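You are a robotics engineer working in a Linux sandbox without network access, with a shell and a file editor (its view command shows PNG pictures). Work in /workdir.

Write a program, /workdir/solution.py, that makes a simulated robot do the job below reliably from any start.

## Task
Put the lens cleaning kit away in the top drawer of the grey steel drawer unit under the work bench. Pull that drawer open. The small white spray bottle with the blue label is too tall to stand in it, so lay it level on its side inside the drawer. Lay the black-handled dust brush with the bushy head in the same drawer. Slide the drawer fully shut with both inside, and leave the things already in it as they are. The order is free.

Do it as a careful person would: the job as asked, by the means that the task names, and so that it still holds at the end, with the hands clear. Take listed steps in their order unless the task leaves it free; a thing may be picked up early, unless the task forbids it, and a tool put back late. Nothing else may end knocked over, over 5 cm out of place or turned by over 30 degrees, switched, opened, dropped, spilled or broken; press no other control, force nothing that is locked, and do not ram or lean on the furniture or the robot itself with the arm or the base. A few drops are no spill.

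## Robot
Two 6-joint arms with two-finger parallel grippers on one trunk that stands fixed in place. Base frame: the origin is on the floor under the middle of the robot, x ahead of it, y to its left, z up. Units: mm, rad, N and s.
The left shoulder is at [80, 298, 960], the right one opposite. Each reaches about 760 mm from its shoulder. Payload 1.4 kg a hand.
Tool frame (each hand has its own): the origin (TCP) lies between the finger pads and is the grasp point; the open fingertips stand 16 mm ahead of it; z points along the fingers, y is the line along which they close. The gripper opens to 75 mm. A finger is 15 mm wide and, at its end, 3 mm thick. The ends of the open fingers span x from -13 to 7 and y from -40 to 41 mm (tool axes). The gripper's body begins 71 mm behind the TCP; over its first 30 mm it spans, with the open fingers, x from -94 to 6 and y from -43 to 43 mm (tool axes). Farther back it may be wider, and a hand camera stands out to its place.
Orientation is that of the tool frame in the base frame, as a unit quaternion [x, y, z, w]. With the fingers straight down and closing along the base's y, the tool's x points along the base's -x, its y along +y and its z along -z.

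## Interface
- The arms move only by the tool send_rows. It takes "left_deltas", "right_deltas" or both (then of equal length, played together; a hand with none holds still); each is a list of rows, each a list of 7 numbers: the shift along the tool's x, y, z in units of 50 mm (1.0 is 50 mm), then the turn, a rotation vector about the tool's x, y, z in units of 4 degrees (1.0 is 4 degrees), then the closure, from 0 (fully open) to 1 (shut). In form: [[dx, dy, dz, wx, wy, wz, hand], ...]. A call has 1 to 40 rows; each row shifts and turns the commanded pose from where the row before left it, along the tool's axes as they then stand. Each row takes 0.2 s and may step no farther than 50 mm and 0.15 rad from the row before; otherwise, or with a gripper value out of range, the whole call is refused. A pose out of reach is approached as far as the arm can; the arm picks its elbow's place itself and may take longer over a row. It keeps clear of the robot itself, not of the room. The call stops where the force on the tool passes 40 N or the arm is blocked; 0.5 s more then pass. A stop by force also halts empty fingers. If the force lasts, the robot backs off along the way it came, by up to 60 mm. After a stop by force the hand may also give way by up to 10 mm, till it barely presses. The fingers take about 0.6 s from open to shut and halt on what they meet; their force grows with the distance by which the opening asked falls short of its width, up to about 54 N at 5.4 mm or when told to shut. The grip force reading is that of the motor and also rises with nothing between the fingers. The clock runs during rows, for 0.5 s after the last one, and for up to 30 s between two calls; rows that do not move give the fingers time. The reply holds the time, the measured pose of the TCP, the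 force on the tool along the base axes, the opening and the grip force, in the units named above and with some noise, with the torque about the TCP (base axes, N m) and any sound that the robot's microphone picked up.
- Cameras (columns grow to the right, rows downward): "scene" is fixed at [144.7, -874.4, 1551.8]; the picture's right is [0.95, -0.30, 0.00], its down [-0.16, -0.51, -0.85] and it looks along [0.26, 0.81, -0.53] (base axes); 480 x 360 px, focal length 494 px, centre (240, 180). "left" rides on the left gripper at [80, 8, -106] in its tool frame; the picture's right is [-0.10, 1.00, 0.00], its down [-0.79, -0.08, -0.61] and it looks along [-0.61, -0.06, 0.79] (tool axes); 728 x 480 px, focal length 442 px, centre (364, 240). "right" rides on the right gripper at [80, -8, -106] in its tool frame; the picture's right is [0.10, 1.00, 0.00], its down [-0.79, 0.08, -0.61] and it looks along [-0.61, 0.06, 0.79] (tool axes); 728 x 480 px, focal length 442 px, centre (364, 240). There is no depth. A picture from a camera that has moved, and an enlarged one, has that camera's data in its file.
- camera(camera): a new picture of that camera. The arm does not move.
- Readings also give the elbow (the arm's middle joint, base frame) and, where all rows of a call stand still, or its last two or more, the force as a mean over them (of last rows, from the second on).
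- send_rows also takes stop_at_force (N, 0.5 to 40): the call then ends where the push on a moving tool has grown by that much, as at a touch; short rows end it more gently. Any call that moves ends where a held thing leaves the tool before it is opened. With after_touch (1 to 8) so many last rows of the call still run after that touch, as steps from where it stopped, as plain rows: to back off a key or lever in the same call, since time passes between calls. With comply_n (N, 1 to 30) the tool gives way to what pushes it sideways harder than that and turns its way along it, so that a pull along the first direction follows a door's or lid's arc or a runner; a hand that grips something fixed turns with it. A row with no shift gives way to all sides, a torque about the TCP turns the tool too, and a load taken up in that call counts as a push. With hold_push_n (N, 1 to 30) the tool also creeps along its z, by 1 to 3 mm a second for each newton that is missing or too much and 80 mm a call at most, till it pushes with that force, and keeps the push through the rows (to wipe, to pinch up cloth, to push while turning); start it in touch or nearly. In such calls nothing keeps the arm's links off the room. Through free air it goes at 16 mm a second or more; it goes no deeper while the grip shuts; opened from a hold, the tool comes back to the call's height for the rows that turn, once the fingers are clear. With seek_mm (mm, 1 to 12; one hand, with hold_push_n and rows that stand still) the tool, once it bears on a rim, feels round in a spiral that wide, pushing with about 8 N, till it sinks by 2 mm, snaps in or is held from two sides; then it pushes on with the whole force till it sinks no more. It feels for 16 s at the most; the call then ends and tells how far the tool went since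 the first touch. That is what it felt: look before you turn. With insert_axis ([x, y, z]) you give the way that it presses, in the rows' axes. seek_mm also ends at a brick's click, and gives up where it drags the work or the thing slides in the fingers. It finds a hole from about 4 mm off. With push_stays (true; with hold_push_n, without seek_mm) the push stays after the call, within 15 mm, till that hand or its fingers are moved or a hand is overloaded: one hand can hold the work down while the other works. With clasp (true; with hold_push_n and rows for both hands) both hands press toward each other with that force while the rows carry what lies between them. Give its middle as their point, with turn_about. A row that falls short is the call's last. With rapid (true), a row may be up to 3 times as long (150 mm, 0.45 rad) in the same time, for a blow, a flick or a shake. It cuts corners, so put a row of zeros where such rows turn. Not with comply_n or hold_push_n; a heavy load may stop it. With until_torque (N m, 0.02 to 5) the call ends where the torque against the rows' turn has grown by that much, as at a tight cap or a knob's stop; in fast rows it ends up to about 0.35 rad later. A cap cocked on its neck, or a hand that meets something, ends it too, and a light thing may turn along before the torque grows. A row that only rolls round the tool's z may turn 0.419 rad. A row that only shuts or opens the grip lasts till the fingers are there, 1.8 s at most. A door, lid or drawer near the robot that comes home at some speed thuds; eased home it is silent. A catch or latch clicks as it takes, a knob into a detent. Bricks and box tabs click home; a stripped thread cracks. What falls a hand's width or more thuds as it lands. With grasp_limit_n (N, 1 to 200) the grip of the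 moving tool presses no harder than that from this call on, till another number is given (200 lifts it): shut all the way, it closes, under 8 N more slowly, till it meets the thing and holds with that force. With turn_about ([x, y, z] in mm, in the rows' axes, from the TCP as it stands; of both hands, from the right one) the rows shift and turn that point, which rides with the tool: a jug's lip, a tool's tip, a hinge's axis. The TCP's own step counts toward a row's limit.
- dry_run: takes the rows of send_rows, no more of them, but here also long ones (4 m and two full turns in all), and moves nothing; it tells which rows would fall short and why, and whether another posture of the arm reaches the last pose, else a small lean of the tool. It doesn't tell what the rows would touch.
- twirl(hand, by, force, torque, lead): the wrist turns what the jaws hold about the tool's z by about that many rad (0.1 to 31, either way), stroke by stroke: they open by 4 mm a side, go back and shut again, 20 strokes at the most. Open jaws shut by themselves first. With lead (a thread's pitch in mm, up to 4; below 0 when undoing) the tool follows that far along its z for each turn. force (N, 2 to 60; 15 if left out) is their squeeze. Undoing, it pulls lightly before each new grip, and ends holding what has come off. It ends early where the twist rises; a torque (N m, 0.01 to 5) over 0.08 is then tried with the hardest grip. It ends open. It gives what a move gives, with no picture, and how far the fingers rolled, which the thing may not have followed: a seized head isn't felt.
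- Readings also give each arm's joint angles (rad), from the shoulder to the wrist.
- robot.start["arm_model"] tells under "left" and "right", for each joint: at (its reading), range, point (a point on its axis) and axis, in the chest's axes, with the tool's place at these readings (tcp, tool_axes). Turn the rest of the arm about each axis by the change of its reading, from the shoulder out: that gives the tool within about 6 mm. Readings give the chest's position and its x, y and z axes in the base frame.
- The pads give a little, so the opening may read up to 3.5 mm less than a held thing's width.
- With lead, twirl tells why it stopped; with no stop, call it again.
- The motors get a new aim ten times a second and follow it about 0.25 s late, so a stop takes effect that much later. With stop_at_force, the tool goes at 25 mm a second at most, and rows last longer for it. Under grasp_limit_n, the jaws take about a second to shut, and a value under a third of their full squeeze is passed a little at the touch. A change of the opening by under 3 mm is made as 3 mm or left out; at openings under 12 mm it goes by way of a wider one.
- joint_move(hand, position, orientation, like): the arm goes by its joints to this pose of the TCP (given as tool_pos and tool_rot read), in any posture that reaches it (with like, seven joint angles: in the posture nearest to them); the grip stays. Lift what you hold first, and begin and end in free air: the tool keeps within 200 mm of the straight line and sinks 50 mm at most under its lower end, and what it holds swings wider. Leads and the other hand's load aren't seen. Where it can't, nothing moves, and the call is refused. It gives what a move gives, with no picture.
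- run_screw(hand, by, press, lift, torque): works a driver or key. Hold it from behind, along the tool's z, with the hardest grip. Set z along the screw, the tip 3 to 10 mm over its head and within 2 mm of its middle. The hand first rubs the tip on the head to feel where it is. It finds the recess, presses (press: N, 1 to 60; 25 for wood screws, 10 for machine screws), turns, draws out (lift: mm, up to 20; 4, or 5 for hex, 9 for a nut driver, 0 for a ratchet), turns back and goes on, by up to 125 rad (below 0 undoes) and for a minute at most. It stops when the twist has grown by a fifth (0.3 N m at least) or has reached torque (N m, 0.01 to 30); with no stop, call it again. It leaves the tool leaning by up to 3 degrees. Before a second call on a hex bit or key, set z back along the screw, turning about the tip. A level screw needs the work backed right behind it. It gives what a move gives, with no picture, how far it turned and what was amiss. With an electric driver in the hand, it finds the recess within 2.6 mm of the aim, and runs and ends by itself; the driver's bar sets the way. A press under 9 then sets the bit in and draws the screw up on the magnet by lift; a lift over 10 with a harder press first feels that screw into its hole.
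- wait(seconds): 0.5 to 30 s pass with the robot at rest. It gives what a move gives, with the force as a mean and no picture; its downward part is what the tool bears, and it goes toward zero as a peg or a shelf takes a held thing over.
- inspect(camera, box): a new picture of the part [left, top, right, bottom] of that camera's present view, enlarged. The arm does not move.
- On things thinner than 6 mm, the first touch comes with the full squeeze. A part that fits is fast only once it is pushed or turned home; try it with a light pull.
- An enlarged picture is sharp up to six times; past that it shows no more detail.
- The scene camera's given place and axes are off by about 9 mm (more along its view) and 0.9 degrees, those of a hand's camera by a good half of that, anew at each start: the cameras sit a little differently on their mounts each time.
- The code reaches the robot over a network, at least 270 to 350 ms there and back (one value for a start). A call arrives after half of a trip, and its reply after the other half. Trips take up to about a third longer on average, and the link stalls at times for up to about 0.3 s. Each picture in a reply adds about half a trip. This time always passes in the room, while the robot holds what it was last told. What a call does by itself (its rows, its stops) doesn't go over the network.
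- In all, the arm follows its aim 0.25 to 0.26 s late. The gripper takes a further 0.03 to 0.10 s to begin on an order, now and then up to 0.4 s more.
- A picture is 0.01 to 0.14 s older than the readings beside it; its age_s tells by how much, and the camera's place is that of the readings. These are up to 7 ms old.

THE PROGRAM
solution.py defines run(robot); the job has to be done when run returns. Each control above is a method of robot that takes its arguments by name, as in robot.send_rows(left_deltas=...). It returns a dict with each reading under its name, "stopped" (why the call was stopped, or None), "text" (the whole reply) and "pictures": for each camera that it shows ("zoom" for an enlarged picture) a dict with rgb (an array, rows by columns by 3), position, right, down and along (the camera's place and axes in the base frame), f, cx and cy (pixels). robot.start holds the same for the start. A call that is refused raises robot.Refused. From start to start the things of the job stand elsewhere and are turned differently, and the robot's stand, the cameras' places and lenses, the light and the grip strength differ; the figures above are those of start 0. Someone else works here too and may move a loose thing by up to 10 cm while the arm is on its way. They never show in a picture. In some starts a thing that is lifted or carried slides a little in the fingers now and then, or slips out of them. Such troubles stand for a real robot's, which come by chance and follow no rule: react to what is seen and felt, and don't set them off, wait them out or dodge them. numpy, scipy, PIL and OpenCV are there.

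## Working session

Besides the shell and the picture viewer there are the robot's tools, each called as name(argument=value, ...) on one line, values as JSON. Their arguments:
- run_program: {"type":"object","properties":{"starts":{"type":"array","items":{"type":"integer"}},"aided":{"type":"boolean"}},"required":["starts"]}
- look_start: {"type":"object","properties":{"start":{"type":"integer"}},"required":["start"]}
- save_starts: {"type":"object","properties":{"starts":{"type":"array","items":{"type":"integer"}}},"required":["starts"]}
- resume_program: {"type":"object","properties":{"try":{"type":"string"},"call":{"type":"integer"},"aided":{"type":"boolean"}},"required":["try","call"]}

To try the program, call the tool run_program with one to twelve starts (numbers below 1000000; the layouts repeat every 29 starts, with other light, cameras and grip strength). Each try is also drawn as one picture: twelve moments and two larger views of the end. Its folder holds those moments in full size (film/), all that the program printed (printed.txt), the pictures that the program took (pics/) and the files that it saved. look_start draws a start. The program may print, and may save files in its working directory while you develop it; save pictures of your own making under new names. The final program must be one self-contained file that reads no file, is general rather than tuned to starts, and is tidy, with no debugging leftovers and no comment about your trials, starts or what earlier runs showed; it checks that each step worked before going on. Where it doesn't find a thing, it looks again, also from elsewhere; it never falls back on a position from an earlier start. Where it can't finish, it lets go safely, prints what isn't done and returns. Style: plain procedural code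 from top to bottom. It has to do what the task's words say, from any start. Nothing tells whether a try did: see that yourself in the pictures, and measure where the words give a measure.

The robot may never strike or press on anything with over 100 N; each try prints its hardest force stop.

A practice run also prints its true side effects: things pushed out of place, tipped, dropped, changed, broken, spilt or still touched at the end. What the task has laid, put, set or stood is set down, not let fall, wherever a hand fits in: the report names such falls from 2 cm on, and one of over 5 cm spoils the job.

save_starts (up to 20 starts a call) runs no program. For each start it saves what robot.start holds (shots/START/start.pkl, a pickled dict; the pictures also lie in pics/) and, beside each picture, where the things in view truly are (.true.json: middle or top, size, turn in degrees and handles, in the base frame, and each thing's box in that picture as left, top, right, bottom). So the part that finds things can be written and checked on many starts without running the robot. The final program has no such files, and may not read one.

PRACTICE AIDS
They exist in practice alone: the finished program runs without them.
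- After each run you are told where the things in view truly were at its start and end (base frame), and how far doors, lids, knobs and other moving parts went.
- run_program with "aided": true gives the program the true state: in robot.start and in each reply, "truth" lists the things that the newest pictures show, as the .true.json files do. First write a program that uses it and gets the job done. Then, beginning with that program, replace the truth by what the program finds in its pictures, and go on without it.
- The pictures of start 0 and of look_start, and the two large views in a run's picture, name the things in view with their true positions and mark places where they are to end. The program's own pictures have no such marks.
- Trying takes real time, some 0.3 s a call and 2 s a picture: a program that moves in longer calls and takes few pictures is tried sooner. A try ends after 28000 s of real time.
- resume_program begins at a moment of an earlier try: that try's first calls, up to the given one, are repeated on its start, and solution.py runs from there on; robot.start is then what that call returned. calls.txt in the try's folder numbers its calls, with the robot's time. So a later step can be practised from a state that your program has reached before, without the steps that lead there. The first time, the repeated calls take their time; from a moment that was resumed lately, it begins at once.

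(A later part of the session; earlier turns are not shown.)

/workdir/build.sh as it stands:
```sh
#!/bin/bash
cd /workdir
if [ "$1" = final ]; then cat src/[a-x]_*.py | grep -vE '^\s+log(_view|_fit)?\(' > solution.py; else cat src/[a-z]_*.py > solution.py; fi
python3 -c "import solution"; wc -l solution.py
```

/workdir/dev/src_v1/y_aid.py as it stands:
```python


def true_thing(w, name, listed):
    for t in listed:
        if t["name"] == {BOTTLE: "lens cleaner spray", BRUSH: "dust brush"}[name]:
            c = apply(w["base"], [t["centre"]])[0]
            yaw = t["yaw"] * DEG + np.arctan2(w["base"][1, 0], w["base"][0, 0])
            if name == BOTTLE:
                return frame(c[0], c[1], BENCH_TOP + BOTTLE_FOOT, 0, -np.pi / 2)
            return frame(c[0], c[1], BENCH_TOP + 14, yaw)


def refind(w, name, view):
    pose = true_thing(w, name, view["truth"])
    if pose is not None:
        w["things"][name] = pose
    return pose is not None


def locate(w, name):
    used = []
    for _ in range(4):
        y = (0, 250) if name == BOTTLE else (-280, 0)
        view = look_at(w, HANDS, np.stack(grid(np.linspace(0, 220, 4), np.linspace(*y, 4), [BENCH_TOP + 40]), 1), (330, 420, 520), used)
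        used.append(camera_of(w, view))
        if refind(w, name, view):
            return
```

```bash
cd /workdir && cat src/d_motion.py src/e_looking.py
```

```text
# ---------------------------------------------------------------- moving

def ball_blocks(centres, radii):
    return [np.r_[centre, 0, 0, 0, 1, 0, radius] for centre, radius in zip(centres, radii)]


def thing_blocks(w, name):
    """A thing where it was seen; while that is unknown, all the space that it may take up."""
    if name not in w["things"]:
        return [block((BENCH_EDGE, 340), (BENCH_END, 380), (BENCH_TOP, 885 if name == BOTTLE else 790))]
    spheres = np.array(SPHERES[name])
    return ball_blocks(apply(w["things"][name], spheres[:, :3]), spheres[:, 3])


def room_blocks(w, without=None):
    """The furniture, the drawer and the loose things, but for the one named."""
    things = [one for name in SPHERES if name != without for one in thing_blocks(w, name)]
    return furniture() + drawer_blocks(w["opening"]) + [handle_block(w["opening"])] + things


def arm_blocks(w, hand):
    centres, radii = arm_spheres(w, hand, joints_now(w, hand), 75)
    count = len(UPPER_ARM + FOREARM + WRIST)
    gripper = apply(tool_pose(w, hand), [(-45, 0, -90), (-10, 0, -25), (70, 0, -122)])
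    return ball_blocks(centres[:count], radii[:count]) + ball_blocks(gripper, (75, 55, 45))


def room_at(w, hand, poses, blocks, gap=75, load=(), tips=0):
    return leeway(w, hand, joints_for(w, hand, poses), blocks, gap, load, tips)


def play(w, hand, poses, from_aim=False, gaps=None, **options):
    """Run the tool through the poses. Tells why it was stopped, if it was.

    The rows count from where the tool is, which makes up for the joints' give, or else from where it was sent.
    """
    path = links(AS_READ, hand, joints_for(w, hand, np.array(poses)))[3]
    start = w["aim"][hand] if from_aim else tool_as_read(w, hand)
    path = np.concatenate([[start], line(start, path[0], 45, 0.14), path[1:]])
    steps = inv(path[:-1]) @ path[1:]
    turns = Rotation.from_matrix(steps[:, :3, :3]).as_rotvec()
    closure = 1 - (np.full(len(steps), w["gap"][hand]) if gaps is None else gaps) / 75
    rows = np.c_[steps[:, :3, 3] / 50, turns / (4 * DEG), closure]
    w["aim"][hand] = w["aim"][hand] @ inv(path[0]) @ path[-1]
    for first in range(0, len(rows), 40):
        w["now"] = w["robot"].send_rows(**{hand + "_deltas": rows[first:first + 40].tolist()}, **options)
        if w["now"]["stopped"]:
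            break
    if w["now"]["stopped"] or norm((w["aim"][hand] - tool_as_read(w, hand))[:3, 3]) > 60:
        w["aim"][hand] = tool_as_read(w, hand)
    return w["now"]["stopped"]


def move(w, hand, poses, **options):
    stopped = play(w, hand, poses, **options)
    if stopped:
        raise Trouble(f"the {hand} arm was stopped: {stopped}")


def set_gap(w, hand, gap, **options):
    """Open or shut the fingers. Tells how far apart they end."""
    w["gap"][hand] = gap
    play(w, hand, [tool_pose(w, hand)] * 3, **options)
    return w["now"][hand + "_grip_width"]


def ease(w, hand):
    """Stop pressing on whatever the tool touches."""
    play(w, hand, [tool_pose(w, hand)], from_aim=True)


def slide(w, hand, goal, step=20, within=np.inf):
    """Go straight to the goal, and make up for the joints' give till the tool is that near to it."""
    for _ in range(4):
        move(w, hand, line(tool_pose(w, hand), goal, step))
        if norm(tool_pose(w, hand)[:3, 3] - goal[:3, 3]) < within:
            return


def creep(w, hand, step, most, give):
    """Go on in these small steps till the tool falls behind by `give`, as it does against something firm.

    Tells whether it did so before it had gone `most`.
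    """
    start, length, least = tool_pose(w, hand)[:3, 3], norm(step), 0
    for count in range(1, int((most + 2 * give) / length) + 4):
        if play(w, hand, [frame(*step) @ tool_pose(w, hand)]):
            return True
        gone = (tool_pose(w, hand)[:3, 3] - start) @ step / length
        least = min(least, count * length - gone)
        log(w, "  creep", hand, gone, count * length - gone)
        if count * length - gone - least > give:
            return True
        if gone > most:
            break
    return False


def bend_way(w, hand, start, goal, blocks, load):
    """Joint angles on a way between two postures that keeps clear of the blocks, or None.

    The way is a straight line plus three sine waves for each joint. A load is kept low, and
    over the bench or the drawer.
    """
    gap = max(w["gap"][hand], w["now"][hand + "_grip_width"])
    ends = leeway(w, hand, np.array([start, goal]), blocks, gap, load)
    underneath = [block((20, 300), (-300, 500), (0, 810)), block((110 - w["opening"], 300), (-150, 150), (0, 810))]

    def ways(waves, count):
        share = np.linspace(0, 1, count)[:, None]
        return start + share * (goal - start) + np.sin(np.pi * share * (1, 2, 3)) @ waves

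    def shortfall(q):
        tool = links(w, hand, q)[3][..., :3, 3]
        wanted = np.minimum(ends[0] + 0.3 * norm(tool - tool[..., :1, :], axis=-1),
                            ends[1] + 0.3 * norm(tool - tool[..., -1:, :], axis=-1))
        return np.maximum(np.minimum(wanted, 38) - leeway(w, hand, q, blocks, gap, load), 0), tool

    best, spread = np.zeros((3, 6)), np.outer((0.5, 0.25, 0.12), np.ones(6))
    for attempt in range(22):
        if shortfall(ways(best, 90))[0].max() < (5 if attempt < 10 else 15) and (attempt > 3 or not len(load)):
            return ways(best, 300)
        if attempt == 14:
            spread = np.outer((0.9, 0.5, 0.25), np.ones(6))
        waves = best + spread * w["rng"].normal(size=(200, 3, 6)) * (np.arange(200) > 0)[:, None, None]
        q = ways(waves, 24 if attempt < 8 else 45)
        short, tool = shortfall(q)
        cost = short.max(1) + 2 * short.mean(1) + 3 * norm(np.diff(q, axis=1), axis=-1).sum(1)
        if len(load):
            cost += 0.3 * np.maximum(distance(tool, underneath), 0).mean(1)
        elite = waves[np.argsort(cost)[:16]]
        best, spread = elite[0], 0.3 * spread + 0.7 * np.sqrt(((elite - elite[0]) ** 2).mean(0)) + 0.01
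    return None


def find_way(w, hand, goal, blocks, load):
    """The legs of a clear way to the goal's posture: one leg, or else two by way of a roomy posture."""
    start = joints_now(w, hand)
    legs = [bend_way(w, hand, start, goal, blocks, load)]
    for _ in range(4):
        if all(leg is not None for leg in legs):
            return legs
        log(w, "  detour", hand)
        vias = (start + goal) / 2 + 0.7 * w["rng"].normal(size=(3000, 6))
        vias = vias[np.argsort(-np.minimum(leeway(w, hand, vias, blocks, 75, load), 50), kind="stable")[:300]]
        q = np.concatenate([np.linspace(end, vias, 16, axis=1) for end in (start, goal)], 1)
        via = vias[np.minimum(leeway(w, hand, q, blocks, 75, load), 35).sum(1).argmax()]
        legs = [bend_way(w, hand, start, via, blocks, load), bend_way(w, hand, via, goal, blocks, load)]
    raise Trouble(f"the {hand} arm has no clear way")


def travel(w, hand, goal, without=None, load=()):
    """Bring the tool to the goal through free air, starting and ending gently."""
    blocks = room_blocks(w, without) + arm_blocks(w, OTHER[hand])
    for q in find_way(w, hand, joints_for(w, hand, goal), blocks, load):
        poses = links(w, hand, q)[3]
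        shifts = norm(np.diff(poses[:, :3, 3], axis=0), axis=1)
        turns = Rotation.from_matrix((inv(poses[:-1]) @ poses[1:])[:, :3, :3]).magnitude()
        rows = np.r_[0, np.cumsum(np.max([shifts / 36, turns / 0.11, abs(np.diff(q, axis=0)).max(1) / 0.14], 0))]
        count = int(rows[-1] * (1.5 if len(load) else 1)) + 4
        pace = np.cumsum(np.minimum(np.minimum(np.arange(count) + 1, np.arange(count, 0, -1)), 3))
        marks = np.interp(rows[-1] * pace / pace[-1], rows, np.arange(len(q)))
        q = np.stack([np.interp(marks, np.arange(len(q)), joint) for joint in q.T], 1)
        move(w, hand, links(w, hand, q)[3], from_aim=True)


def park(w, hand):
    """Put an arm where it is out of the other's way and clear of everything."""
    if w["parked"].get(hand) is not None and norm(tool_pose(w, hand)[:3, 3] - w["parked"][hand]) < 40:
        return
    swing, lean, elbow, pitch = grid(np.arange(-2.2, 2.3, 0.2), (-0.7, -0.3, 0.1), (1.3, 1.8), (0.6, 1.2))
    q = np.stack([swing, lean, elbow, pitch, 0 * swing, 0 * swing], 1)
    centres, radii = arm_spheres(w, hand, q, 75)
    work = [block((-330, 280), (-260, 260), (500, 1000))] + ball_blocks([shoulder(w, OTHER[hand])[:3, 3]], [200])
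    room = leeway(w, hand, q, room_blocks(w) + arm_blocks(w, OTHER[hand]))
    score = (4 * np.minimum(room, 50) + np.minimum((distance(centres[:, 3:], work) - radii[3:]).min(1), 300)
             - 15 * norm(q - joints_now(w, hand), axis=1))
    travel(w, hand, links(w, hand, q[score.argmax()])[3])
    w["parked"][hand] = tool_pose(w, hand)[:3, 3]


# ---------------------------------------------------------------- looking

CELL = 4


def look(w, name):
    reply = w["robot"].camera(camera=name)
    view = make_view(w, name, reply["pictures"][name])
    view["surfaces"] = surface_tones(w, view)
    log_view(w, view, reply)
    return view


def well_seen(w, hand, cameras, points, slant):
    """Which points a hand's camera sees well inside its picture, from within that slant of straight above."""
    blocks = furniture() + drawer_blocks(w["opening"]) + trunk_blocks(w) + arm_blocks(w, OTHER[hand])
    steep = unit(cameras[..., None, :3, 3] - points)[..., 2] > np.cos(slant)
    return in_sight(w["lens"][hand], cameras, points, blocks) & steep


def best_viewpoint(w, hand, points, distances, slant, used, variety):
    """The tool pose from which a hand's camera best sees the points, with a bonus for unused postures."""
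    aims = points[w["rng"].integers(len(points), size=(3, 20000))].mean(0)
    heading, roll, tilt, away = w["rng"].uniform((0, 0, 0, distances[0]), (2 * np.pi, 2 * np.pi, slant, distances[1]), (20000, 4)).T
    cameras = aimed(*aims.T, heading, tilt) @ frame(z=-away, yaw=roll) @ frame(roll=-14 * DEG)
    q = joints_for(w, hand, cameras @ inv(w["mount"][hand]))
    room = leeway(w, hand, q, room_blocks(w) + arm_blocks(w, OTHER[hand]))
    if room.max() < 35:
        return -np.inf, None
    cameras, q, away, room = (values[room >= 35][:700] for values in (cameras, q, away, room))
    novelty = [norm((q - view["joints"]) * (2, 2, 2, 1, 1, 0.5), axis=1) for view in used if view["name"] == hand]
    score = (100 * well_seen(w, hand, cameras, points[::len(points) // 120 + 1], slant).mean(1) + 0.3 * np.minimum(room, 55)
             - 0.04 * away - 2 * norm(q - joints_now(w, hand), axis=1) + variety * np.min(novelty + [0 * away + 3], 0))
    return score.max(), cameras[score.argmax()] @ inv(w["mount"][hand])


def look_at(w, hands, points, distances, slant, used=(), variety=5):
    """A view of the points, by whichever of the hands is better placed."""
    choices = [best_viewpoint(w, hand, points, distances, slant, used, variety) + (hand,) for hand in hands]
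    _, tool, hand = max(choices, key=lambda choice: choice[0])
    if tool is None:
        raise Trouble("no hand gets to where it could look")
    w["gap"][hand] = 75
    travel(w, hand, tool)
    return look(w, hand)


def find_stand(w):
    """Find the bench and the drawers, if need be with the hands raised and turned to look elsewhere."""
    views = [make_view(w, name, picture) for name, picture in w["robot"].start["pictures"].items()]
    for turn in (0.7, -1.4, 2.0, -2.6, None):
        if find_furniture(w, views):
            return
        if turn is None:
            raise Trouble("the drawer unit isn't to be seen")
        for hand in HANDS:
            slide(w, hand, frame(z=20) @ tool_pose(w, hand) @ frame(yaw=turn))
        views = [look(w, name) for name in ("scene",) + HANDS]


def calibrate(w):
    """Look at the drawers from several postures of each arm, to learn the stand and the arms' errors."""
    edges = furniture_edges()
    points = edges[(edges[:, 9] != WOOD_SIDE) & (edges[:, 2] > 300), :3]
    for hand in HANDS:
        park(w, OTHER[hand]) if hand == HANDS[1] else None
        used, locked = [], 0
        while locked < 4 and len(used) < 8:
            used.append(look_at(w, [hand], points, (350, 620), 85 * DEG, used, 14))
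            if lock_on(w, used[-1], edges, 2.5 * DEG, 12, 3):
                w["views"].append(used[-1])
                adjust(w)
                locked += 1
            log(w, "calibrated", hand, locked, [round(float(misfit(w, v) @ misfit(w, v))) for v in w["views"]])
        if locked < 2:
            raise Trouble(f"the {hand} camera doesn't make out the drawers")
    w["views"] = [view for view in w["views"] if norm(misfit(w, view)) < 7]
    adjust(w)
    log(w, "found", hand)


def locate(w, near=None):
    """Look over the bench and into the drawer till the places of both things are known, first around a point."""
    spots, used = surfaces(w, 35) + (0, 0, 25), []
    spots = spots[spots[:, 0] < 260]
    unseen = np.ones(len(spots), bool) if near is None else norm(spots[:, :2] - near[:2], axis=1) < 190
    everywhere = near is None
    while len(w["things"]) < len(SPHERES):
        if len(used) == 12:
            raise Trouble(" and ".join("the " + name for name in SPHERES if name not in w["things"]) + " can't be found")
        if unseen.sum() < 12 or len(used) % 4 == 3 and not everywhere:
            unseen, everywhere = np.ones(len(spots), bool), True
        view = look_at(w, HANDS, spots[unseen], (300, 520), 55 * DEG, used)
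        used.append(view)
        unseen &= ~well_seen(w, view["name"], camera_of(w, view), spots, 55 * DEG)
        for name in SPHERES:
            pose = None if name in w["things"] else find_thing(w, view, name)
            if pose is not None:
                w["things"][name] = pose
        log(w, "survey", view["name"], unseen.mean(), list(w["things"]))


def floor_points(w):
    x, y = np.meshgrid(np.arange(DRAWER_INSIDE - w["opening"], 45, CELL), np.arange(-DRAWER_SIDE, DRAWER_SIDE + 1, CELL),
                       indexing="ij")
    return np.dstack([x, y, 0 * x + DRAWER_FLOOR + 3])


def map_floor(w):
    """Look into the open drawer, and note for each cell of its floor how far the bare floor reaches around it."""
    cells, used = floor_points(w), []
    seen, taken = np.zeros((2,) + cells.shape[:2], bool)
    while len(used) < 2 or len(used) < 5 and seen.mean() < 0.85:
        view = look_at(w, HANDS, cells[~seen] if len(used) != 1 else cells.reshape(-1, 3), (330, 520), 55 * DEG, used)
        used.append(view)
        camera = camera_of(w, view)
        visible = in_sight(view, camera, cells, solids(w) + trunk_blocks(w))
        if visible.sum() > 300:
            light = sample(view["light"], project(view, camera, cells))
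            light[~visible] = np.median(light[visible])
            taken |= visible & ~seen & (light < median_filter(light, 35) - 0.4)
            seen |= visible
    patch = np.ones((5, 5), np.uint8)
    taken = cv2.morphologyEx(taken.astype(np.uint8), cv2.MORPH_OPEN, patch) | cv2.erode((~seen).astype(np.uint8), patch, iterations=2)
    w["floor"] = CELL * cv2.distanceTransform(np.pad(1 - taken[1:-1, 1:-1], 1), cv2.DIST_L2, 5)
    log(w, "floor", view["name"], len(used), seen.mean() * 100, w["floor"].max())


def opening_seen(w):
    """How far the nearly shut drawer stands out, by its label against those of the drawers under it."""
    edges, used = furniture_edges(), []
    edges = edges[(edges[:, 2] < GAP_HEIGHTS[1] + 1) | (edges[:, 9] == WOOD_SIDE)]
    openings = np.arange(-8, 80)
    labels = np.array([label_edges(FRONT - opening, LABEL_HEIGHTS[0]) for opening in openings])
    points = np.r_[labels[[8, 25, 45]].reshape(-1, 10), edges[edges[:, 2] < BENCH_UNDER][::3]][:, :3]
    for _ in range(4):
        view = look_at(w, HANDS, points, (330, 520), 85 * DEG, used)
        used.append(view)
        if lock_on(w, view, edges, 0.9 * DEG, 6, 3):
            likeness = np.array([np.minimum(edge_profiles(view, view["camera"], label, 1)[2].mean(1), 1).mean() for label in labels])
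            log(w, "label", view["name"], openings[likeness.argmax()], 100 * likeness.max())
            if likeness.max() > 0.4:
                return max(float(openings[likeness.argmax()]), 0)
    return w["opening"]
```

```bash
cd /workdir && cat src/f_steps.py src/g_run.py
```

```text
# ---------------------------------------------------------------- the drawer

def drawer_holds():
    """Ways to hold the shut drawer, each with the fingers' gap, the width of what they grip, rows of
    tool poses and how awkward these are. The hand can roll along a row without letting go."""
    tilts = np.arange(30, 91, 10) * DEG
    roll, y, yaw, tilt = (values.reshape(-1, len(tilts)) for values in
                          grid((-np.pi / 2, np.pi / 2), (-30, 0, 30), np.arange(-40, 41, 10) * DEG, tilts))
    on_handle = frame(-2, y, HANDLE_HEIGHT, 0, np.pi / 2 - tilt) @ frame(yaw=yaw, roll=roll) @ frame(pitch=np.pi / 2)
    by_handle = 40, 10, on_handle, 10 * abs(yaw) + 0.1 * abs(y) + 15 * abs(tilt - 55 * DEG).clip(0.2) - 3
    y, heading, tilt = (values[:, None] for values in
                        grid(np.arange(-120, 121, 40), (-np.pi / 2, np.pi / 2), np.arange(-30, 31, 15) * DEG))
    on_front = aimed((FRONT + DRAWER_INSIDE) / 2, y, DRAWER_RIM - 8, heading, tilt)
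    return by_handle, (60, DRAWER_INSIDE - FRONT, on_front, 0.04 * abs(y) + 8 * abs(tilt))


def drawer_ways(w, hand, hold, openings):
    """For each of the openings in turn, the roomiest way up to it with that hold, and its room."""
    gap, _, grips, awkward = hold
    things = [one for name in SPHERES for one in thing_blocks(w, name) if one[2] > DRAWER_RIM]
    tables, ways = [], []
    for opening in openings:
        poses, blocks = frame(-opening) @ grips, furniture() + drawer_blocks(opening) + things
        front = box_points((-opening, FRONT - opening), (-HALF_WIDTH, HALF_WIDTH), (DRAWER_FLOOR, DRAWER_RIM))
        most = min(25, distance(front, trunk_blocks(w)).min() - 10)
        held = np.minimum(room_at(w, hand, poses, blocks, gap, tips=20), most) - awkward
        off = np.minimum(room_at(w, hand, poses @ frame(z=-BACK_OFF), blocks, gap), most) - awkward
        tables.append(np.minimum(held, maximum_filter1d(tables[-1], 3) if tables else off))
        ending = np.minimum(tables[-1], off)
        row, column = np.unravel_index(ending.argmax(), ending.shape)
        chosen = [column]
        for table in tables[-2::-1]:
            near = np.clip(chosen[0] + np.array([0, -1, 1]), 0, grips.shape[1] - 1)
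            chosen.insert(0, near[np.minimum(table[row, near], ending.max()).argmax()])
        ways.append((ending.max(), frame(-openings[:len(chosen)]) @ grips[row, chosen]))
    return ways


def plan_stroke(w, goal):
    """The hand, hold and way that bring the drawer nearest to that opening."""
    openings = np.linspace(w["opening"], goal, int(abs(goal - w["opening"]) / 20) + 2)
    plans = [(len(way) + min(room, 14) + (len(way) == len(openings)) * 3 + room / 10, hand, hold, way)
             for hold in drawer_holds() for hand in HANDS
             for room, way in drawer_ways(w, hand, hold, openings)[1:] if room > 6]
    if not plans:
        raise Trouble("no hand can move the drawer any farther")
    return max(plans, key=lambda plan: plan[0])[1:]


def let_go(w, hand, gap, away):
    """Open the fingers to that gap, and draw the tool back along its fingers."""
    ease(w, hand)
    set_gap(w, hand, gap)
    slide(w, hand, tool_pose(w, hand) @ frame(z=-away), 12, within=8)


def note_opening(w, opening):
    """The drawer now stands out that far, and what lies in it has gone along."""
    for name, pose in w["things"].items():
        if pose[2, 3] < DRAWER_RIM:
            w["things"][name] = frame(w["opening"] - opening) @ pose
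    w["opening"] = opening


def stroke(w, goal, press=0):
    """Take hold of the drawer, move it toward that opening, and let go. At its stop, press on by `press` mm."""
    hand, (gap, width, _, _), way = plan_stroke(w, goal)
    log(w, "stroke", hand, width, way[0][:3, 3], way[-1][:3, 3])
    park(w, OTHER[hand])
    w["gap"][hand] = gap
    travel(w, hand, way[0] @ frame(z=-BACK_OFF))
    try:
        slide(w, hand, way[0] @ frame(z=-BACK_OFF), within=3)
        slide(w, hand, way[0], 12, within=2.5)
        if abs(set_gap(w, hand, 0, grasp_limit_n=200) - width) > 6:
            raise Trouble("the fingers missed the drawer")
        start = tool_pose(w, hand)
        log(w, "gripped", hand, start[:3, 3] - way[0][:3, 3])
        way = frame(*(start[:3, 3] - way[0][:3, 3])) @ way
        path = np.concatenate([line(a, b, 12, 0.07) for a, b in zip(way, way[1:])])
        left = w["opening"] - (path[:, 0, 3] - start[0, 3])
        stopped = (left > 18).any() and play(w, hand, path[left > 18])
        log(w, "moved", hand, tool_pose(w, hand)[:3, 3] - path[-1][:3, 3])
        if not stopped and left[-1] < 18:
            creep(w, hand, (4, 0, 0), 70, press)
        elif not stopped:
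            play(w, hand, line(tool_pose(w, hand), frame(path[-1, 0, 3] - tool_pose(w, hand)[0, 3]) @ tool_pose(w, hand), 8))
        ease(w, hand)
        note_opening(w, max(w["opening"] - (tool_pose(w, hand)[0, 3] - start[0, 3]), 0))
        log(w, "eased", hand, w["opening"])
    finally:
        let_go(w, hand, gap, BACK_OFF)


def open_drawer(w):
    for _ in range(6):
        try:
            stroke(w, WIDE_OPEN)
        except Trouble as trouble:
            print(f"Opening the drawer: {trouble}.")
        if w["opening"] > WIDE_OPEN - 35:
            return
    if w["opening"] < 220:
        raise Trouble("the drawer doesn't open")


def shut_drawer(w):
    press = 12
    for _ in range(7):
        try:
            stroke(w, 0, press)
        except Trouble as trouble:
            print(f"Shutting the drawer: {trouble}.")
        if w["opening"] < 60:
            note_opening(w, opening_seen(w))
            if w["opening"] < 4:
                return
            press += 10
    raise Trouble("the drawer doesn't shut")


# ---------------------------------------------------------------- putting a thing away

def load_of(name, grip):
    """The spheres over a thing in the tool's frame, when the tool has that pose on it."""
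    spheres = np.array(SPHERES[name], float)
    return list(np.c_[apply(inv(grip), spheres[:, :3]), spheres[:, 3]])


def tips_height(tools, gap):
    """How high the lowest corner of the fingers is."""
    return apply(tools, np.c_[np.stack(grid((-11, 7), (-gap / 2 - 3, gap / 2 + 3)), 1), [16] * 4])[..., 2].min(-1)


def surface_under(pose):
    return BENCH_TOP if pose[2, 3] > BENCH_TOP else DRAWER_FLOOR


def floor_room(w, name, poses):
    """How far a thing in these poses is from the drawer's walls and from what was in the drawer before."""
    spheres = np.array(SPHERES[name])
    cells = (apply(poses, spheres[:, :3])[..., :2] - (DRAWER_INSIDE - w["opening"], -DRAWER_SIDE)) / CELL
    return (sample(w["floor"], cells[..., ::-1]) - spheres[:, 3]).min(-1)


def best_berth(w, hand, name, grip):
    """The roomiest pose for the thing in the drawer, when it is held with that grip."""
    x, y, yaw, roll = grid(np.arange(DRAWER_INSIDE + 45 - w["opening"], -40, 20), np.arange(-170, 171, 20),
                           np.arange(0, 360, 22.5) * DEG, (0, -0.2, 0.2))
    berths = frame(x, y, DRAWER_FLOOR + LYING_HEIGHT[name], yaw, 0, roll)
    blocks, gap, load = room_blocks(w, name), DIAMETER[name] + 16, load_of(name, grip)
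    walls = [one for one in blocks if one[2] + one[5] + one[8] > DRAWER_FLOOR]
    score = np.minimum(floor_room(w, name, berths) - 5, 35)
    for lift, among in ((0, walls), (ABOVE_BERTH, blocks), (ABOVE_BERTH / 2, blocks), (15, walls)):
        good = score > max(score.max() - 40, -10)
        room = room_at(w, hand, frame(z=lift) @ berths[good] @ grip, among, gap, load)
        score[good], score[~good] = np.minimum(score[good], room), -99
    score -= 25 * abs(roll) + 4 * abs(np.sin(yaw)) + 3 * abs(np.sin(2 * yaw))
    return score.max(), berths[score.argmax()]


def best_take(w, hand, name, grip):
    """The roomiest tool pose that takes the thing with that grip.

    A thing that lies far off is taken with the hand leaning over it, and turned from its line; the fingers turn it in.
    """
    pose = w["things"][name]
    if stands(pose):
        roll = np.arange(-180, 180, 5) * DEG
        tools, awkward = pose @ frame(roll=roll) @ grip, 0
    else:
        roll, yaw = grid(np.arange(-42, 43, 7) * DEG, np.arange(-44, 45, 11) * DEG * (name == BRUSH))
        tools = pose @ frame(yaw=yaw, roll=roll) @ grip
        tools[:, 2, 3] += surface_under(pose) - tips_height(tools, DIAMETER[name])
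        awkward = 12 * abs(roll) + 60 * np.maximum(abs(roll) - 22 * DEG, 0) + 25 * abs(yaw)
    blocks, gap, load = room_blocks(w, name), OPEN_GAP[name], load_of(name, grip)
    score = np.minimum.reduce([room_at(w, hand, frame(z=0 if stands(pose) else 14) @ tools, blocks, gap, load, 25),
                               room_at(w, hand, before_taking(pose, tools), blocks),
                               room_at(w, hand, frame(z=LIFT) @ tools, blocks, gap)])
    score = np.minimum(score, 30) - awkward - norm(joints_for(w, hand, tools) - joints_now(w, hand), axis=1)
    return score.max(), tools[score.argmax()]


def before_taking(pose, tools):
    """Where the tool waits before it takes a thing in that pose."""
    return tools @ frame(z=-ABOVE_THING) if stands(pose) else frame(z=35) @ tools @ frame(z=35 - ABOVE_THING)


def plan_transfer(w, name):
    """The hand and the grip with which the thing is best both taken and laid down."""
    standing = stands(w["things"][name])
    tilts = np.array((20, 25, 32, 40, 48) if standing else (0, 12, 24, 36, 45)) * DEG
    plans = []
    for along, heading, tilt in zip(*grid((0, 14) if standing else (0,), (0, np.pi), np.union1d(tilts, -tilts))):
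        grip = aimed(along, 0, 0, heading, tilt) @ frame(z=0 if name == BOTTLE else -6)
        plans += [(best_take(w, hand, name, grip)[0], 10 * abs(tilt) + along / 4, hand, grip) for hand in HANDS]
    best = (-35, None, None)
    for room, awkward, hand, grip in sorted(plans, key=lambda plan: plan[1] - plan[0]):
        if room - awkward > best[0] + 1:
            room = min(room, best_berth(w, hand, name, grip)[0] + 8)
            best = max(best, (room - awkward, hand, grip), key=lambda plan: plan[0])
    return best


def find_again(w, view, name):
    """Note where a thing now is in this view, if it is to be seen there; if not, forget its place."""
    pose = w["things"].pop(name)
    pose, clear, share = fit_thing(w, view, name, pose, resting_spread(pose, 9))
    log(w, "again", view["name"], name, 100 * clear, 100 * share)
    if clear < 0.6 or share < 0.5:
        pose = find_thing(w, view, name)
    if pose is not None:
        w["things"][name] = pose


def close_in(w, name):
    """Bring an open hand just before the thing, and see from there that it still is in its place."""
    for _ in range(5):
        pose = w["things"][name]
        room, hand, grip = plan_transfer(w, name)
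        if hand is None:
            raise Trouble(f"no hand can reach the {name}")
        tool = best_take(w, hand, name, grip)[1]
        log(w, "plan", hand, name, room, "tilt", np.arcsin(grip[0, 2]) / DEG, "lean", np.arcsin(tool[2, 1]) / DEG, "off", np.arcsin(tool[:3, 1] @ pose[:3, 0]) / DEG)
        park(w, OTHER[hand])
        w["gap"][hand] = 75
        travel(w, hand, before_taking(pose, tool))
        slide(w, hand, before_taking(pose, tool), within=4)
        find_again(w, look(w, hand), name)
        if name not in w["things"]:
            locate(w, pose[:3, 3])
            continue
        now = w["things"][name]
        log(w, "closed in", hand, now[:3, 3] - pose[:3, 3])
        if norm(now[:3, 3] - pose[:3, 3]) < 18 and now[:3, 0] @ pose[:3, 0] > 0.98:
            return hand, now @ inv(pose) @ tool, grip
    raise Trouble(f"the {name} doesn't stay in its place")


def check_hold(w, hand, name):
    if not GRIP_WIDTH[name][0] < w["now"][hand + "_grip_width"] < GRIP_WIDTH[name][1]:
        raise Trouble(f"the {name} isn't between the fingers")


def touch_down(w, hand, tool):
    """Lower the tool from above to about that pose, till it or its load rests. Tells how far above the pose that is."""
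    slide(w, hand, frame(z=35) @ tool, 15, within=3)
    slide(w, hand, frame(z=6) @ tool, 8)
    creep(w, hand, (0, 0, -3), tool_pose(w, hand)[2, 3] - tool[2, 3] + 14, 5)
    return tool_pose(w, hand)[2, 3] - tool[2, 3]


def take(w, name):
    """Take the thing and lift it. Tells with which hand and grip."""
    hand, tool, grip = close_in(w, name)
    pose, gap = w["things"][name], OPEN_GAP[name]
    w["gap"][hand] = gap
    if stands(pose):
        slide(w, hand, tool @ frame(z=-40), 15, within=2.5)
        slide(w, hand, tool, 10, within=2.5)
    else:
        height = touch_down(w, hand, frame(z=surface_under(pose) - tips_height(tool, gap)) @ tool)
        log(w, "touched", hand, height)
        if height > 10:
            raise Trouble(f"the fingers didn't get down beside the {name}")
        here, gaps = tool_pose(w, hand), np.linspace(gap, DIAMETER[name] + 4, 7)[1:]
        play(w, hand, [frame(z=tips_height(here, gap) - tips_height(here, one)) @ here for one in gaps], gaps=gaps)
    set_gap(w, hand, 0, grasp_limit_n=SQUEEZE)
    log(w, "gripped", hand, tool_pose(w, hand)[:3, 3] - tool[:3, 3])
    check_hold(w, hand, name)
    w["held"][hand] = name, grip, tool_pose(w, hand)
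    ease(w, hand)
    slide(w, hand, frame(z=LIFT) @ tool_pose(w, hand), 8, within=8)
    check_hold(w, hand, name)
    return hand, grip


def grip_seen(w, hand, name, grip):
    """The grip as it is now: the thing may have slid or swung between the fingers."""
    tool = tool_pose(w, hand)
    pose, clear, share = fit_thing(w, look(w, hand), name, tool @ inv(grip), np.array((9, 0.5, 5, 0, 0.12)))
    log(w, "in hand", hand, 100 * clear, 100 * share, as_vector(grip @ inv(tool) @ pose) / ([DEG] * 3 + [1] * 3))
    return inv(pose) @ tool if clear > 0.6 and share > 0.3 else grip


def lay_down(w, hand, name, grip):
    """Carry the thing into the drawer, lower it till it lies on the floor, and let go."""
    for _ in range(3):
        room, berth = best_berth(w, hand, name, grip)
        log(w, "berth", hand, room, berth[:3, 3], np.arctan2(berth[1, 0], berth[0, 0]) / DEG)
        if room < -5:
            raise Trouble(f"there is no room for the {name} in the drawer")
        travel(w, hand, frame(z=ABOVE_BERTH) @ berth @ grip, name, load_of(name, grip))
        check_hold(w, hand, name)
        planned, grip = grip, grip_seen(w, hand, name, grip)
        if (inv(planned) @ grip)[0, 0] > np.cos(8 * DEG) and norm(planned[:3, 3] - grip[:3, 3]) < 12:
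            break
    tool = berth @ grip
    tool[2, 3] += max(DRAWER_FLOOR - tips_height(tool, DIAMETER[name]), 0)
    slide(w, hand, frame(z=ABOVE_BERTH) @ tool, within=4)
    height = touch_down(w, hand, tool)
    log(w, "touched", hand, height)
    check_hold(w, hand, name)
    if height > 18:
        raise Trouble(f"the {name} didn't get down to the drawer's floor")
    w["things"][name] = berth
    release(w, hand, name, ABOVE_BERTH)
    find_again(w, look(w, hand), name)


def release(w, hand, name, lift):
    """Open the fingers a little, rise straight up, and open them wide."""
    set_gap(w, hand, DIAMETER[name] + 16)
    w["held"].pop(hand, None)
    ease(w, hand)
    slide(w, hand, frame(z=lift) @ tool_pose(w, hand), 12, within=15)
    set_gap(w, hand, 75)


def free_hands(w):
    """After trouble: set back what a hand still holds, and draw open hands away from what they are near."""
    for hand in HANDS:
        if hand in w["held"] and w["now"][hand + "_grip_width"] > 3:
            name, grip, taken_at = w["held"][hand]
            if tool_pose(w, hand)[2, 3] < DRAWER_RIM:
                slide(w, hand, frame(z=DRAWER_RIM + 30 - tool_pose(w, hand)[2, 3]) @ tool_pose(w, hand), 12)
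            travel(w, hand, frame(z=LIFT) @ taken_at, name, load_of(name, grip))
            touch_down(w, hand, taken_at)
        w["held"].pop(hand, None)
        if w["gap"][hand] < 75 or room_at(w, hand, tool_pose(w, hand)[None], room_blocks(w))[0] < 10:
            ease(w, hand)
            set_gap(w, hand, 75)
            ways = [tool_pose(w, hand) @ frame(z=-60), frame(z=60) @ tool_pose(w, hand), tool_pose(w, hand)]
            room = room_at(w, hand, np.array(ways), furniture() + drawer_blocks(w["opening"]))
            play(w, hand, line(ways[2], ways[np.minimum(room, 15).argmax()], 12))


def lies_in_drawer(w, name):
    pose = w["things"].get(name)
    return pose is not None and pose[2, 3] < DRAWER_RIM and not stands(pose) and floor_room(w, name, pose) > -12


def put_away(w, name):
    for _ in range(6):
        if lies_in_drawer(w, name):
            return
        try:
            carry(w, name)
        except Trouble as trouble:
            print(f"Putting the {name} away: {trouble}.")
            log(w, "TROUBLE", "left", trouble)
            near = min((tool_pose(w, hand)[:3, 3] for hand in HANDS), key=lambda point: norm(point - (0, 0, 700)))
            free_hands(w)
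            w["things"].pop(name, None)
            locate(w, near)
        locate(w)
    if not lies_in_drawer(w, name):
        raise Trouble(f"the {name} doesn't get into the drawer")


def carry(w, name):
    hand, grip = take(w, name)
    lay_down(w, hand, name, grip)


def run(robot):
    w = new_world(robot)
    try:
        find_stand(w)
        log(w, "found", "left")
        calibrate(w)
        locate(w)
        open_drawer(w)
        map_floor(w)
        for _ in range(3):
            for name in SPHERES:
                put_away(w, name)
            near = np.mean([pose[:3, 3] for pose in w["things"].values()], 0)
            view = look_at(w, HANDS, np.concatenate([apply(w["things"][name], np.array(SPHERES[name])[:, :3]) for name in SPHERES]), (280, 480), 45 * DEG)
            for name in SPHERES:
                find_again(w, view, name)
            locate(w, near)
            if all(lies_in_drawer(w, name) for name in SPHERES):
                break
        shut_drawer(w)
    except (Trouble, robot.Refused) as trouble:
        print(f"Not done: {trouble}.")
        free_hands(w)
    for hand in HANDS:
        park(w, hand)
```

```bash
cd /workdir && cat src/y_aid.py src/z_dev.py; cat dev/vw.py dev/v1.py; ls runs | tail -30
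```

```text
def true_thing(w, name, listed):
    by = {t["name"]: t for t in listed if "centre" in t}
    t = by.get({BOTTLE: "lens cleaner spray", BRUSH: "dust brush"}[name])
    if t is None:
        return None
    c = apply(w["base"], [t["centre"]])[0]
    yaw = t["yaw"] * DEG + np.arctan2(w["base"][1, 0], w["base"][0, 0])
    if name == BRUSH:
        return frame(c[0], c[1], c[2] - 6, yaw)
    if t["tilt"] < 20:
        return frame(c[0], c[1], c[2] + 3, 0, -np.pi / 2)
    if "lens cleaner pump head" not in by:
        return None
    d = apply(w["base"], [by["lens cleaner pump head"]["centre"]])[0] - c
    return frame(*c, np.arctan2(d[1], d[0]), -np.arcsin(d[2] / norm(d))) @ frame(3)


def find_thing(w, view, name):
    pose = true_thing(w, name, view["truth"])
    if pose is not None and in_sight(view, camera_of(w, view), apply(pose, np.array(SPHERES[name])[:, :3]), solids(w)).mean() > 0.7:
        return pose


def fit_thing(w, view, name, pose, spread):
    true = true_thing(w, name, view["truth"])
    if true is None or spread[1] == 0.5 or norm(true[:3, 3] - pose[:3, 3]) > 30:
        return pose, 0, 0
    return true, 1, 1


import pickle, re, traceback
np.set_printoptions(precision=1, suppress=True, linewidth=200)
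KEPT = []
LOGFILE = None


def note(*words):
    print(*words, file=LOGFILE)


def log(w, tag, hand, *more):
    r = w["now"]
    force = w["base"][:3, :3] @ r[hand + "_wrist_force"]
    extra = [l for l in r.get("text", "").split("\n") if re.search("sound|heard|stopped|short|click|thud|left the", l)]
    note(f"{r['time_s']:.0f}s", tag, hand, *[round(float(m), 1) if isinstance(m, float) else m for m in more],
          "F", force, "w", r[hand + "_grip_width"], *extra)
    LOGFILE.flush()
    if tag == "found":
        for t in w["robot"].start.get("truth", []):
            if t["name"] == "top drawer":
                h = apply(w["base"], [t["handles"][0], t["centre"]])
                note("    stand error", h[0, :2], round(np.degrees(np.arctan2(*(h[1] - h[0])[1::-1])), 1), "error",
                      *[np.r_[w["error"][n][:6] / DEG, w["error"][n][6:9]] for n in HANDS])


def log_view(w, view, reply):
    view["truth"] = reply.get("truth", [])
    keep = {k: w[k] for k in ("base", "error", "mount", "drawn_mount", "opening")}
    picture = dict(reply["pictures"][view["name"]])
    picture["rgb"] = cv2.imencode(".png", picture["rgb"])[1]
    KEPT.append(dict(keep, name=view["name"], picture=picture, truth=view["truth"], things=dict(w["things"]), held=dict(w["held"]), caller=[f.name for f in traceback.extract_stack()[-5:-2]],
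                     now={k: v for k, v in w["now"].items() if k != "pictures"}))
    note("      view", len(KEPT) - 1, view["name"], *[f'{t["name"][:6]} {apply(w["base"], [t["centre"]])[0]} {t.get("now", t.get("tilt"))}'
         for t in view["truth"] if t["name"] in ("lens cleaner spray", "dust brush", "top drawer") and "centre" in t])


def log_fit(w, name, pose, clear, share):
    note("      fit", name, pose[:3, 3], "stands" if stands(pose) else "lies", round(clear, 2), round(share, 2))


plain_run, plain_world, WORLD, CALLS = run, new_world, [], []


def new_world(robot):
    WORLD.append(plain_world(robot))
    return WORLD[-1]


class Spy:
    def __init__(self, robot):
        self.robot = robot

    def __getattr__(self, name):
        return getattr(self.robot, name)

    def send_rows(self, **arguments):
        reply = self.robot.send_rows(**arguments)
        CALLS.append((arguments, {k: v for k, v in reply.items() if k != "pictures"}))
        return reply


def run(robot):
    global LOGFILE
    LOGFILE = open("log.txt", "w")
    CALLS.append(({}, {k: v for k, v in robot.start.items() if k != "pictures"}))
    try:
        plain_run(Spy(robot))
    except Exception:
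        traceback.print_exc(file=__import__("sys").stdout)
    pickle.dump(KEPT, open("views.pkl", "wb"))
    pickle.dump(CALLS, open("calls.pkl", "wb"))
    pickle.dump({k: v for k, v in WORLD[-1].items() if k not in ("robot", "views", "lens")}, open("world.pkl", "wb"))
    LOGFILE.close()
from f2 import *
def load(run):
    K=pickle.load(open(glob.glob(f'/workdir/runs/{run}*/views.pkl')[0],'rb'))
    for k in K:
        k['picture']['rgb']=cv2.imdecode(k['picture']['rgb'],1)
        if 'error' not in k:
            f='/workdir/dev/full%s.pkl'%run.split('start')[1]
            k.update(pickle.load(open(f,'rb')) if os.path.exists(f) else dict(error=dict(AS_READ['error'],scene=np.zeros(6))))
    return K
def view_of(k):
    w=dict(k,rng=np.random.default_rng(0),things=dict(k['things']));v=make_view(w,k['name'],k['picture']);v['truth']=k['truth'];v['surfaces']=surface_tones(w,v);return w,v
def dline(im,v,cam,a,b,col):
    X=np.linspace(a,b,20);X=X[(X-cam[:3,3])@cam[:3,2]>20]
    if len(X)>1: cv2.polylines(im,[np.clip(project(v,cam,X)*16,-1e6,1e6).astype(np.int32)],False,col,1,cv2.LINE_AA,4)
def overlay(k,g=0.7):
    w,v=view_of(k);cam=camera_of(w,v);im=big(k['picture'],1,g)
    for t in [t for t in k['truth'] if 'centre' in t]:
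        c=apply(w['base'],[t['centre']])[0];yaw=t.get('yaw',0)*DEG+np.arctan2(w['base'][1,0],w['base'][0,0])
        if t['name']=='dust brush': d=np.array([np.cos(yaw),np.sin(yaw),0]);dline(im,v,cam,c-86*d,c+86*d,(0,255,0))
        if t['name']=='lens cleaner spray' and t['tilt']<20: dline(im,v,cam,c-[0,0,61],c+[0,0,82],(0,255,0))
    o=w['opening']
    for a,b in boxedges((FRONT-o,-HALF_WIDTH,533),(DRAWER_INSIDE-o,HALF_WIDTH,DRAWER_RIM))+[((DRAWER_INSIDE-o,s*DRAWER_SIDE,z),(-25,s*DRAWER_SIDE,z)) for s in(-1,1) for z in(DRAWER_FLOOR,DRAWER_RIM)]+[((-25,-360,740),(-25,600,740))]: dline(im,v,cam,np.array(a,float),np.array(b,float),(255,0,0))
    return cv2.resize(im,(728,480)) if k['name']=='scene' else im
if __name__=='__main__':
    ims=[]
    for a in sys.argv[2:]:
        run,ix=a.split(':');K=load(run);ims+=[overlay(K[i]) for i in eval('['+ix+']')]
    save('a',ims,int(sys.argv[1]))
from vw import *


TN={BOTTLE:'lens cleaner spray',BRUSH:'dust brush'}
def draw_thing(im,v,cam,name,pose,col):
    o=np.array(OUTLINES[name]);c=apply(pose,np.c_[o[:,0],0*o[:,0],SLOPES[name]*o[:,0]]);n=unit(np.cross(pose[:3,0],c-cam[:3,3]))*o[:,1:2]
    if ((c-cam[:3,3])@cam[:3,2]).min()>20: cv2.polylines(im,[np.clip(project(v,cam,np.r_[c+n,(c-n)[::-1]])*16,-1e6,1e6).astype(np.int32)],True,col,1,cv2.LINE_AA,4)
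def job(a):
    run,i=a;k=load(run)[i];w,v=view_of(k);o=f"{run}:{i} {k['name'][0]} w{k['now'][k['name']+'_grip_width']:.0f}";im=big(k['picture'],1,.8);cam=camera_of(w,v)
    for name in (BOTTLE,BRUSH):
        t0=time.time();FIT.clear();p=find_thing(w,v,name);T=[t for t in k['truth'] if t['name']==TN[name] and 'centre' in t]
        if not FIT: continue
        pose,clear,share=FIT[-1];err=(pose[:3,3]-apply(w['base'],[T[0]['centre']])[0]) if T else None
        o+=f" | {'OK ' if p is not None else '-- '}{clear:.2f} {share:.2f} {'st' if stands(pose) else 'ly'} {err} {time.time()-t0:.1f}s"
        draw_thing(im,v,cam,name,pose,(0,255,0) if p is not None else (255,0,0))
    cv2.putText(im,f'{run}:{i}',(5,470),0,.7,(255,255,0),2)
    return o,im
if __name__=='__main__':
    from multiprocessing import Pool
    jobs=[(a.split(':')[0],i) for a in sys.argv[2:] for i in eval('['+a.split(':')[1]+']')]
    R=Pool(2).map(job,jobs)
    for o,_ in R: print(o)
    c=int(sys.argv[1]);save('a',[cv2.resize(r[1],None,fx=2/c,fy=2/c,interpolation=cv2.INTER_AREA) for r in R],c)
002_start1
004_start26
005_start4
006_start4
009_start4
010_start28
010_start5
011_start28
011_start38
011_start5
```

```bash
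cd /workdir && ./build.sh
```

```text
1548 solution.py
```

run_program(starts=[1,2,5,28], aided=true)

```text
start 1: the program ran to its end; ended at 308 s after 113 calls; force stops 0; side effects: none; picture: runs/012_start1/film.png
truly, at the start (base frame, mm): top drawer middle [758.0, 8.0, 560.0], slid to 0.0 (shut 0.0, open 380.0); lens cleaner spray middle [689.0, 18.0, 801.0], turned -176.0 degrees; dust brush middle [644.0, -147.0, 756.0], turned 103.0 degrees; lens cleaner pump head middle [689.0, 18.0, 875.0], slid to -0.0 (shut 0.0, open 5.0)
truly, at the end (base frame, mm): top drawer middle [447.0, 39.0, 560.0], slid to 312.6 (shut 0.0, open 380.0); lens cleaner spray middle [771.0, -42.0, 760.0], turned 50.0 degrees; drawers drawer4 top [469.0, 37.0, 544.0], turned -96.0 degrees; dust brush middle [644.0, -147.0, 756.0], turned 103.0 degrees
truly, parts that move: top drawer slides from 0 (shut) to 380 (open) mm: 0 at the start, 0 to 312.6 on the way, 312.6 at the end; lens cleaner pump head slides from 0 (shut) to 5 (open) mm: -0 at the start, -0 to -0 on the way, -0 at the end; second drawer slides from 0 (shut) to 380 (open) mm: 0 at the start, 0 to 0 on the way, 0 at the end; third drawer slides from 0 (shut) to 380 (open) mm: 0 at the start, 0 to 0 on the way, 0 at the end; red card case lid turns from 0 (shut) to 125 (open) degrees: -0 at the start, -0 to -0 on the way, -0 at the end; camera battery door turns from 0 (shut) to 120 (open) degrees: 0 at the start, 0 to 0 on the way, 0 at the end; shutter button slides from 0 (shut) to 2 (open) mm: -0 at the start, -0 to -0 on the way, -0 at the end; camera power dial turns from 0 (shut) to 45 (open) degrees: 0 at the start, 0 to 0 on the way, 0 at the end
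Putting the spray bottle away: the right arm was stopped: stopped in row 21 (right hand): the held thing left the tool; the commanded pose is now the measured one.
Not done: the spray bottle can't be found.

start 2: the program ran to its end; ended at 331 s after 127 calls; force stops 0; side effects: none; picture: runs/012_start2/film.png
truly, at the start (base frame, mm): top drawer middle [700.0, 201.0, 560.0], slid to 0.0 (shut 0.0, open 380.0); lens cleaner spray middle [554.0, 122.0, 801.0], turned -35.0 degrees; dust brush middle [693.0, 95.0, 756.0], turned 62.0 degrees; lens cleaner pump head middle [554.0, 122.0, 875.0], slid to -0.0 (shut 0.0, open 5.0); camera battery middle [699.0, 320.0, 750.0], turned -28.0 degrees
truly, at the end (base frame, mm): top drawer middle [700.0, 200.0, 560.0], slid to 0.2 (shut 0.0, open 380.0); lens cleaner spray middle [659.0, 256.0, 563.0], turned 177.0 degrees; dust brush middle [571.0, 211.0, 554.0], turned 134.0 degrees
truly, parts that move: top drawer slides from 0 (shut) to 380 (open) mm: 0 at the start, 0 to 315.3 on the way, 0.2 at the end; lens cleaner pump head slides from 0 (shut) to 5 (open) mm: -0 at the start, -0 to -0 on the way, -0 at the end; second drawer slides from 0 (shut) to 380 (open) mm: 0 at the start, 0 to 0 on the way, 0 at the end; third drawer slides from 0 (shut) to 380 (open) mm: 0 at the start, 0 to 0 on the way, 0 at the end; red card case lid turns from 0 (shut) to 125 (open) degrees: -0 at the start, -0 to -0 on the way, -0 at the end; camera power dial turns from 0 (shut) to 45 (open) degrees: 0 at the start, 0 to 0 on the way, 0 at the end; shutter button slides from 0 (shut) to 2 (open) mm: -0 at the start, -0 to -0 on the way, -0 at the end; camera battery door turns from 0 (shut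) to 120 (open) degrees: 0 at the start, 0 to 0 on the way, 0 at the end

start 5: the program ran to its end; ended at 605 s after 270 calls; force stops 2, the hardest at 42 N; side effects: none; picture: runs/012_start5/film.png
truly, at the start (base frame, mm): top drawer middle [767.0, 42.0, 560.0], slid to 0.0 (shut 0.0, open 380.0); lens cleaner spray middle [550.0, 83.0, 801.0], turned 58.0 degrees; dust brush middle [730.0, -103.0, 756.0], turned -81.0 degrees; lens cleaner pump head middle [550.0, 83.0, 875.0], slid to -0.0 (shut 0.0, open 5.0)
truly, at the end (base frame, mm): top drawer middle [551.0, 23.0, 560.0], slid to 216.3 (shut 0.0, open 380.0); lens cleaner spray middle [433.0, 77.0, 563.0], turned -152.0 degrees; drawers drawer4 top [574.0, 25.0, 544.0], turned -85.0 degrees; dust brush middle [431.0, 4.0, 558.0], turned -64.0 degrees
truly, parts that move: top drawer slides from 0 (shut) to 380 (open) mm: 0 at the start, 0 to 301.9 on the way, 216.3 at the end; lens cleaner pump head slides from 0 (shut) to 5 (open) mm: -0 at the start, -0 to -0 on the way, -0 at the end; second drawer slides from 0 (shut) to 380 (open) mm: 0 at the start, 0 to 0 on the way, 0 at the end; third drawer slides from 0 (shut) to 380 (open) mm: 0 at the start, 0 to 0 on the way, 0 at the end; red card case lid turns from 0 (shut) to 125 (open) degrees: -0 at the start, -0 to -0 on the way, -0 at the end; camera battery door turns from 0 (shut) to 120 (open) degrees: 0 at the start, 0 to 0 on the way, 0 at the end; shutter button slides from 0 (shut) to 2 (open) mm: -0 at the start, -0 to -0 on the way, -0 at the end; camera power dial turns from 0 (shut) to 45 (open) degrees: 0 at the start, 0 to 0 on the way, 0 at the end
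Opening the drawer: the left arm was stopped: stopped in row 3 (left hand): the force on the tool passed its limit at 40 N (the readings are from after the stop); the commanded pose is now the measured one.
Opening the drawer: the left arm was stopped: stopped in row 4 (left hand): the force on the tool passed its limit at 42 N (the readings are from after the stop); the commanded pose is now the measured one.
Opening the drawer: the fingers missed the drawer.
Opening the drawer: the fingers missed the drawer.
Putting the dust brush away: the dust brush didn't get down to the drawer's floor.
Shutting the drawer: the fingers missed the drawer.
Shutting the drawer: the fingers missed the drawer.
Shutting the drawer: the fingers missed the drawer.
Shutting the drawer: the fingers missed the drawer.
Shutting the drawer: the fingers missed the drawer.
Shutting the drawer: the fingers missed the drawer.
Shutting the drawer: the fingers missed the drawer.
Not done: the drawer doesn't shut.

start 28: the program ran to its end; ended at 336 s after 133 calls; force stops 0; side effects: none; picture: runs/012_start28/film.png
truly, at the start (base frame, mm): top drawer middle [700.0, -203.0, 560.0], slid to 0.0 (shut 0.0, open 380.0); lens cleaner spray middle [753.0, -84.0, 801.0], turned -6.0 degrees; dust brush middle [470.0, -230.0, 756.0], turned -34.0 degrees
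truly, at the end (base frame, mm): top drawer middle [700.0, -203.0, 560.0], slid to 0.0 (shut 0.0, open 380.0)
truly, parts that move: top drawer slides from 0 (shut) to 380 (open) mm: 0 at the start, 0 to 311.7 on the way, 0 at the end; lens cleaner pump head slides from 0 (shut) to 5 (open) mm: -0 at the start, -0 to -0 on the way, -0 at the end; second drawer slides from 0 (shut) to 380 (open) mm: 0 at the start, 0 to 0 on the way, 0 at the end; third drawer slides from 0 (shut) to 380 (open) mm: 0 at the start, 0 to 0 on the way, 0 at the end; red card case lid turns from 0 (shut) to 125 (open) degrees: -0 at the start, -0 to -0 on the way, -0 at the end; camera power dial turns from 0 (shut) to 45 (open) degrees: 0 at the start, 0 to 0 on the way, 0 at the end; right cupboard door turns from 0 (shut) to 128 (open) degrees: 118 at the start, 118 to 118 on the way, 118 at the end; camera battery door turns from 0 (shut) to 120 (open) degrees: 0 at the start, 0 to 0 on the way, 0 at the end
```

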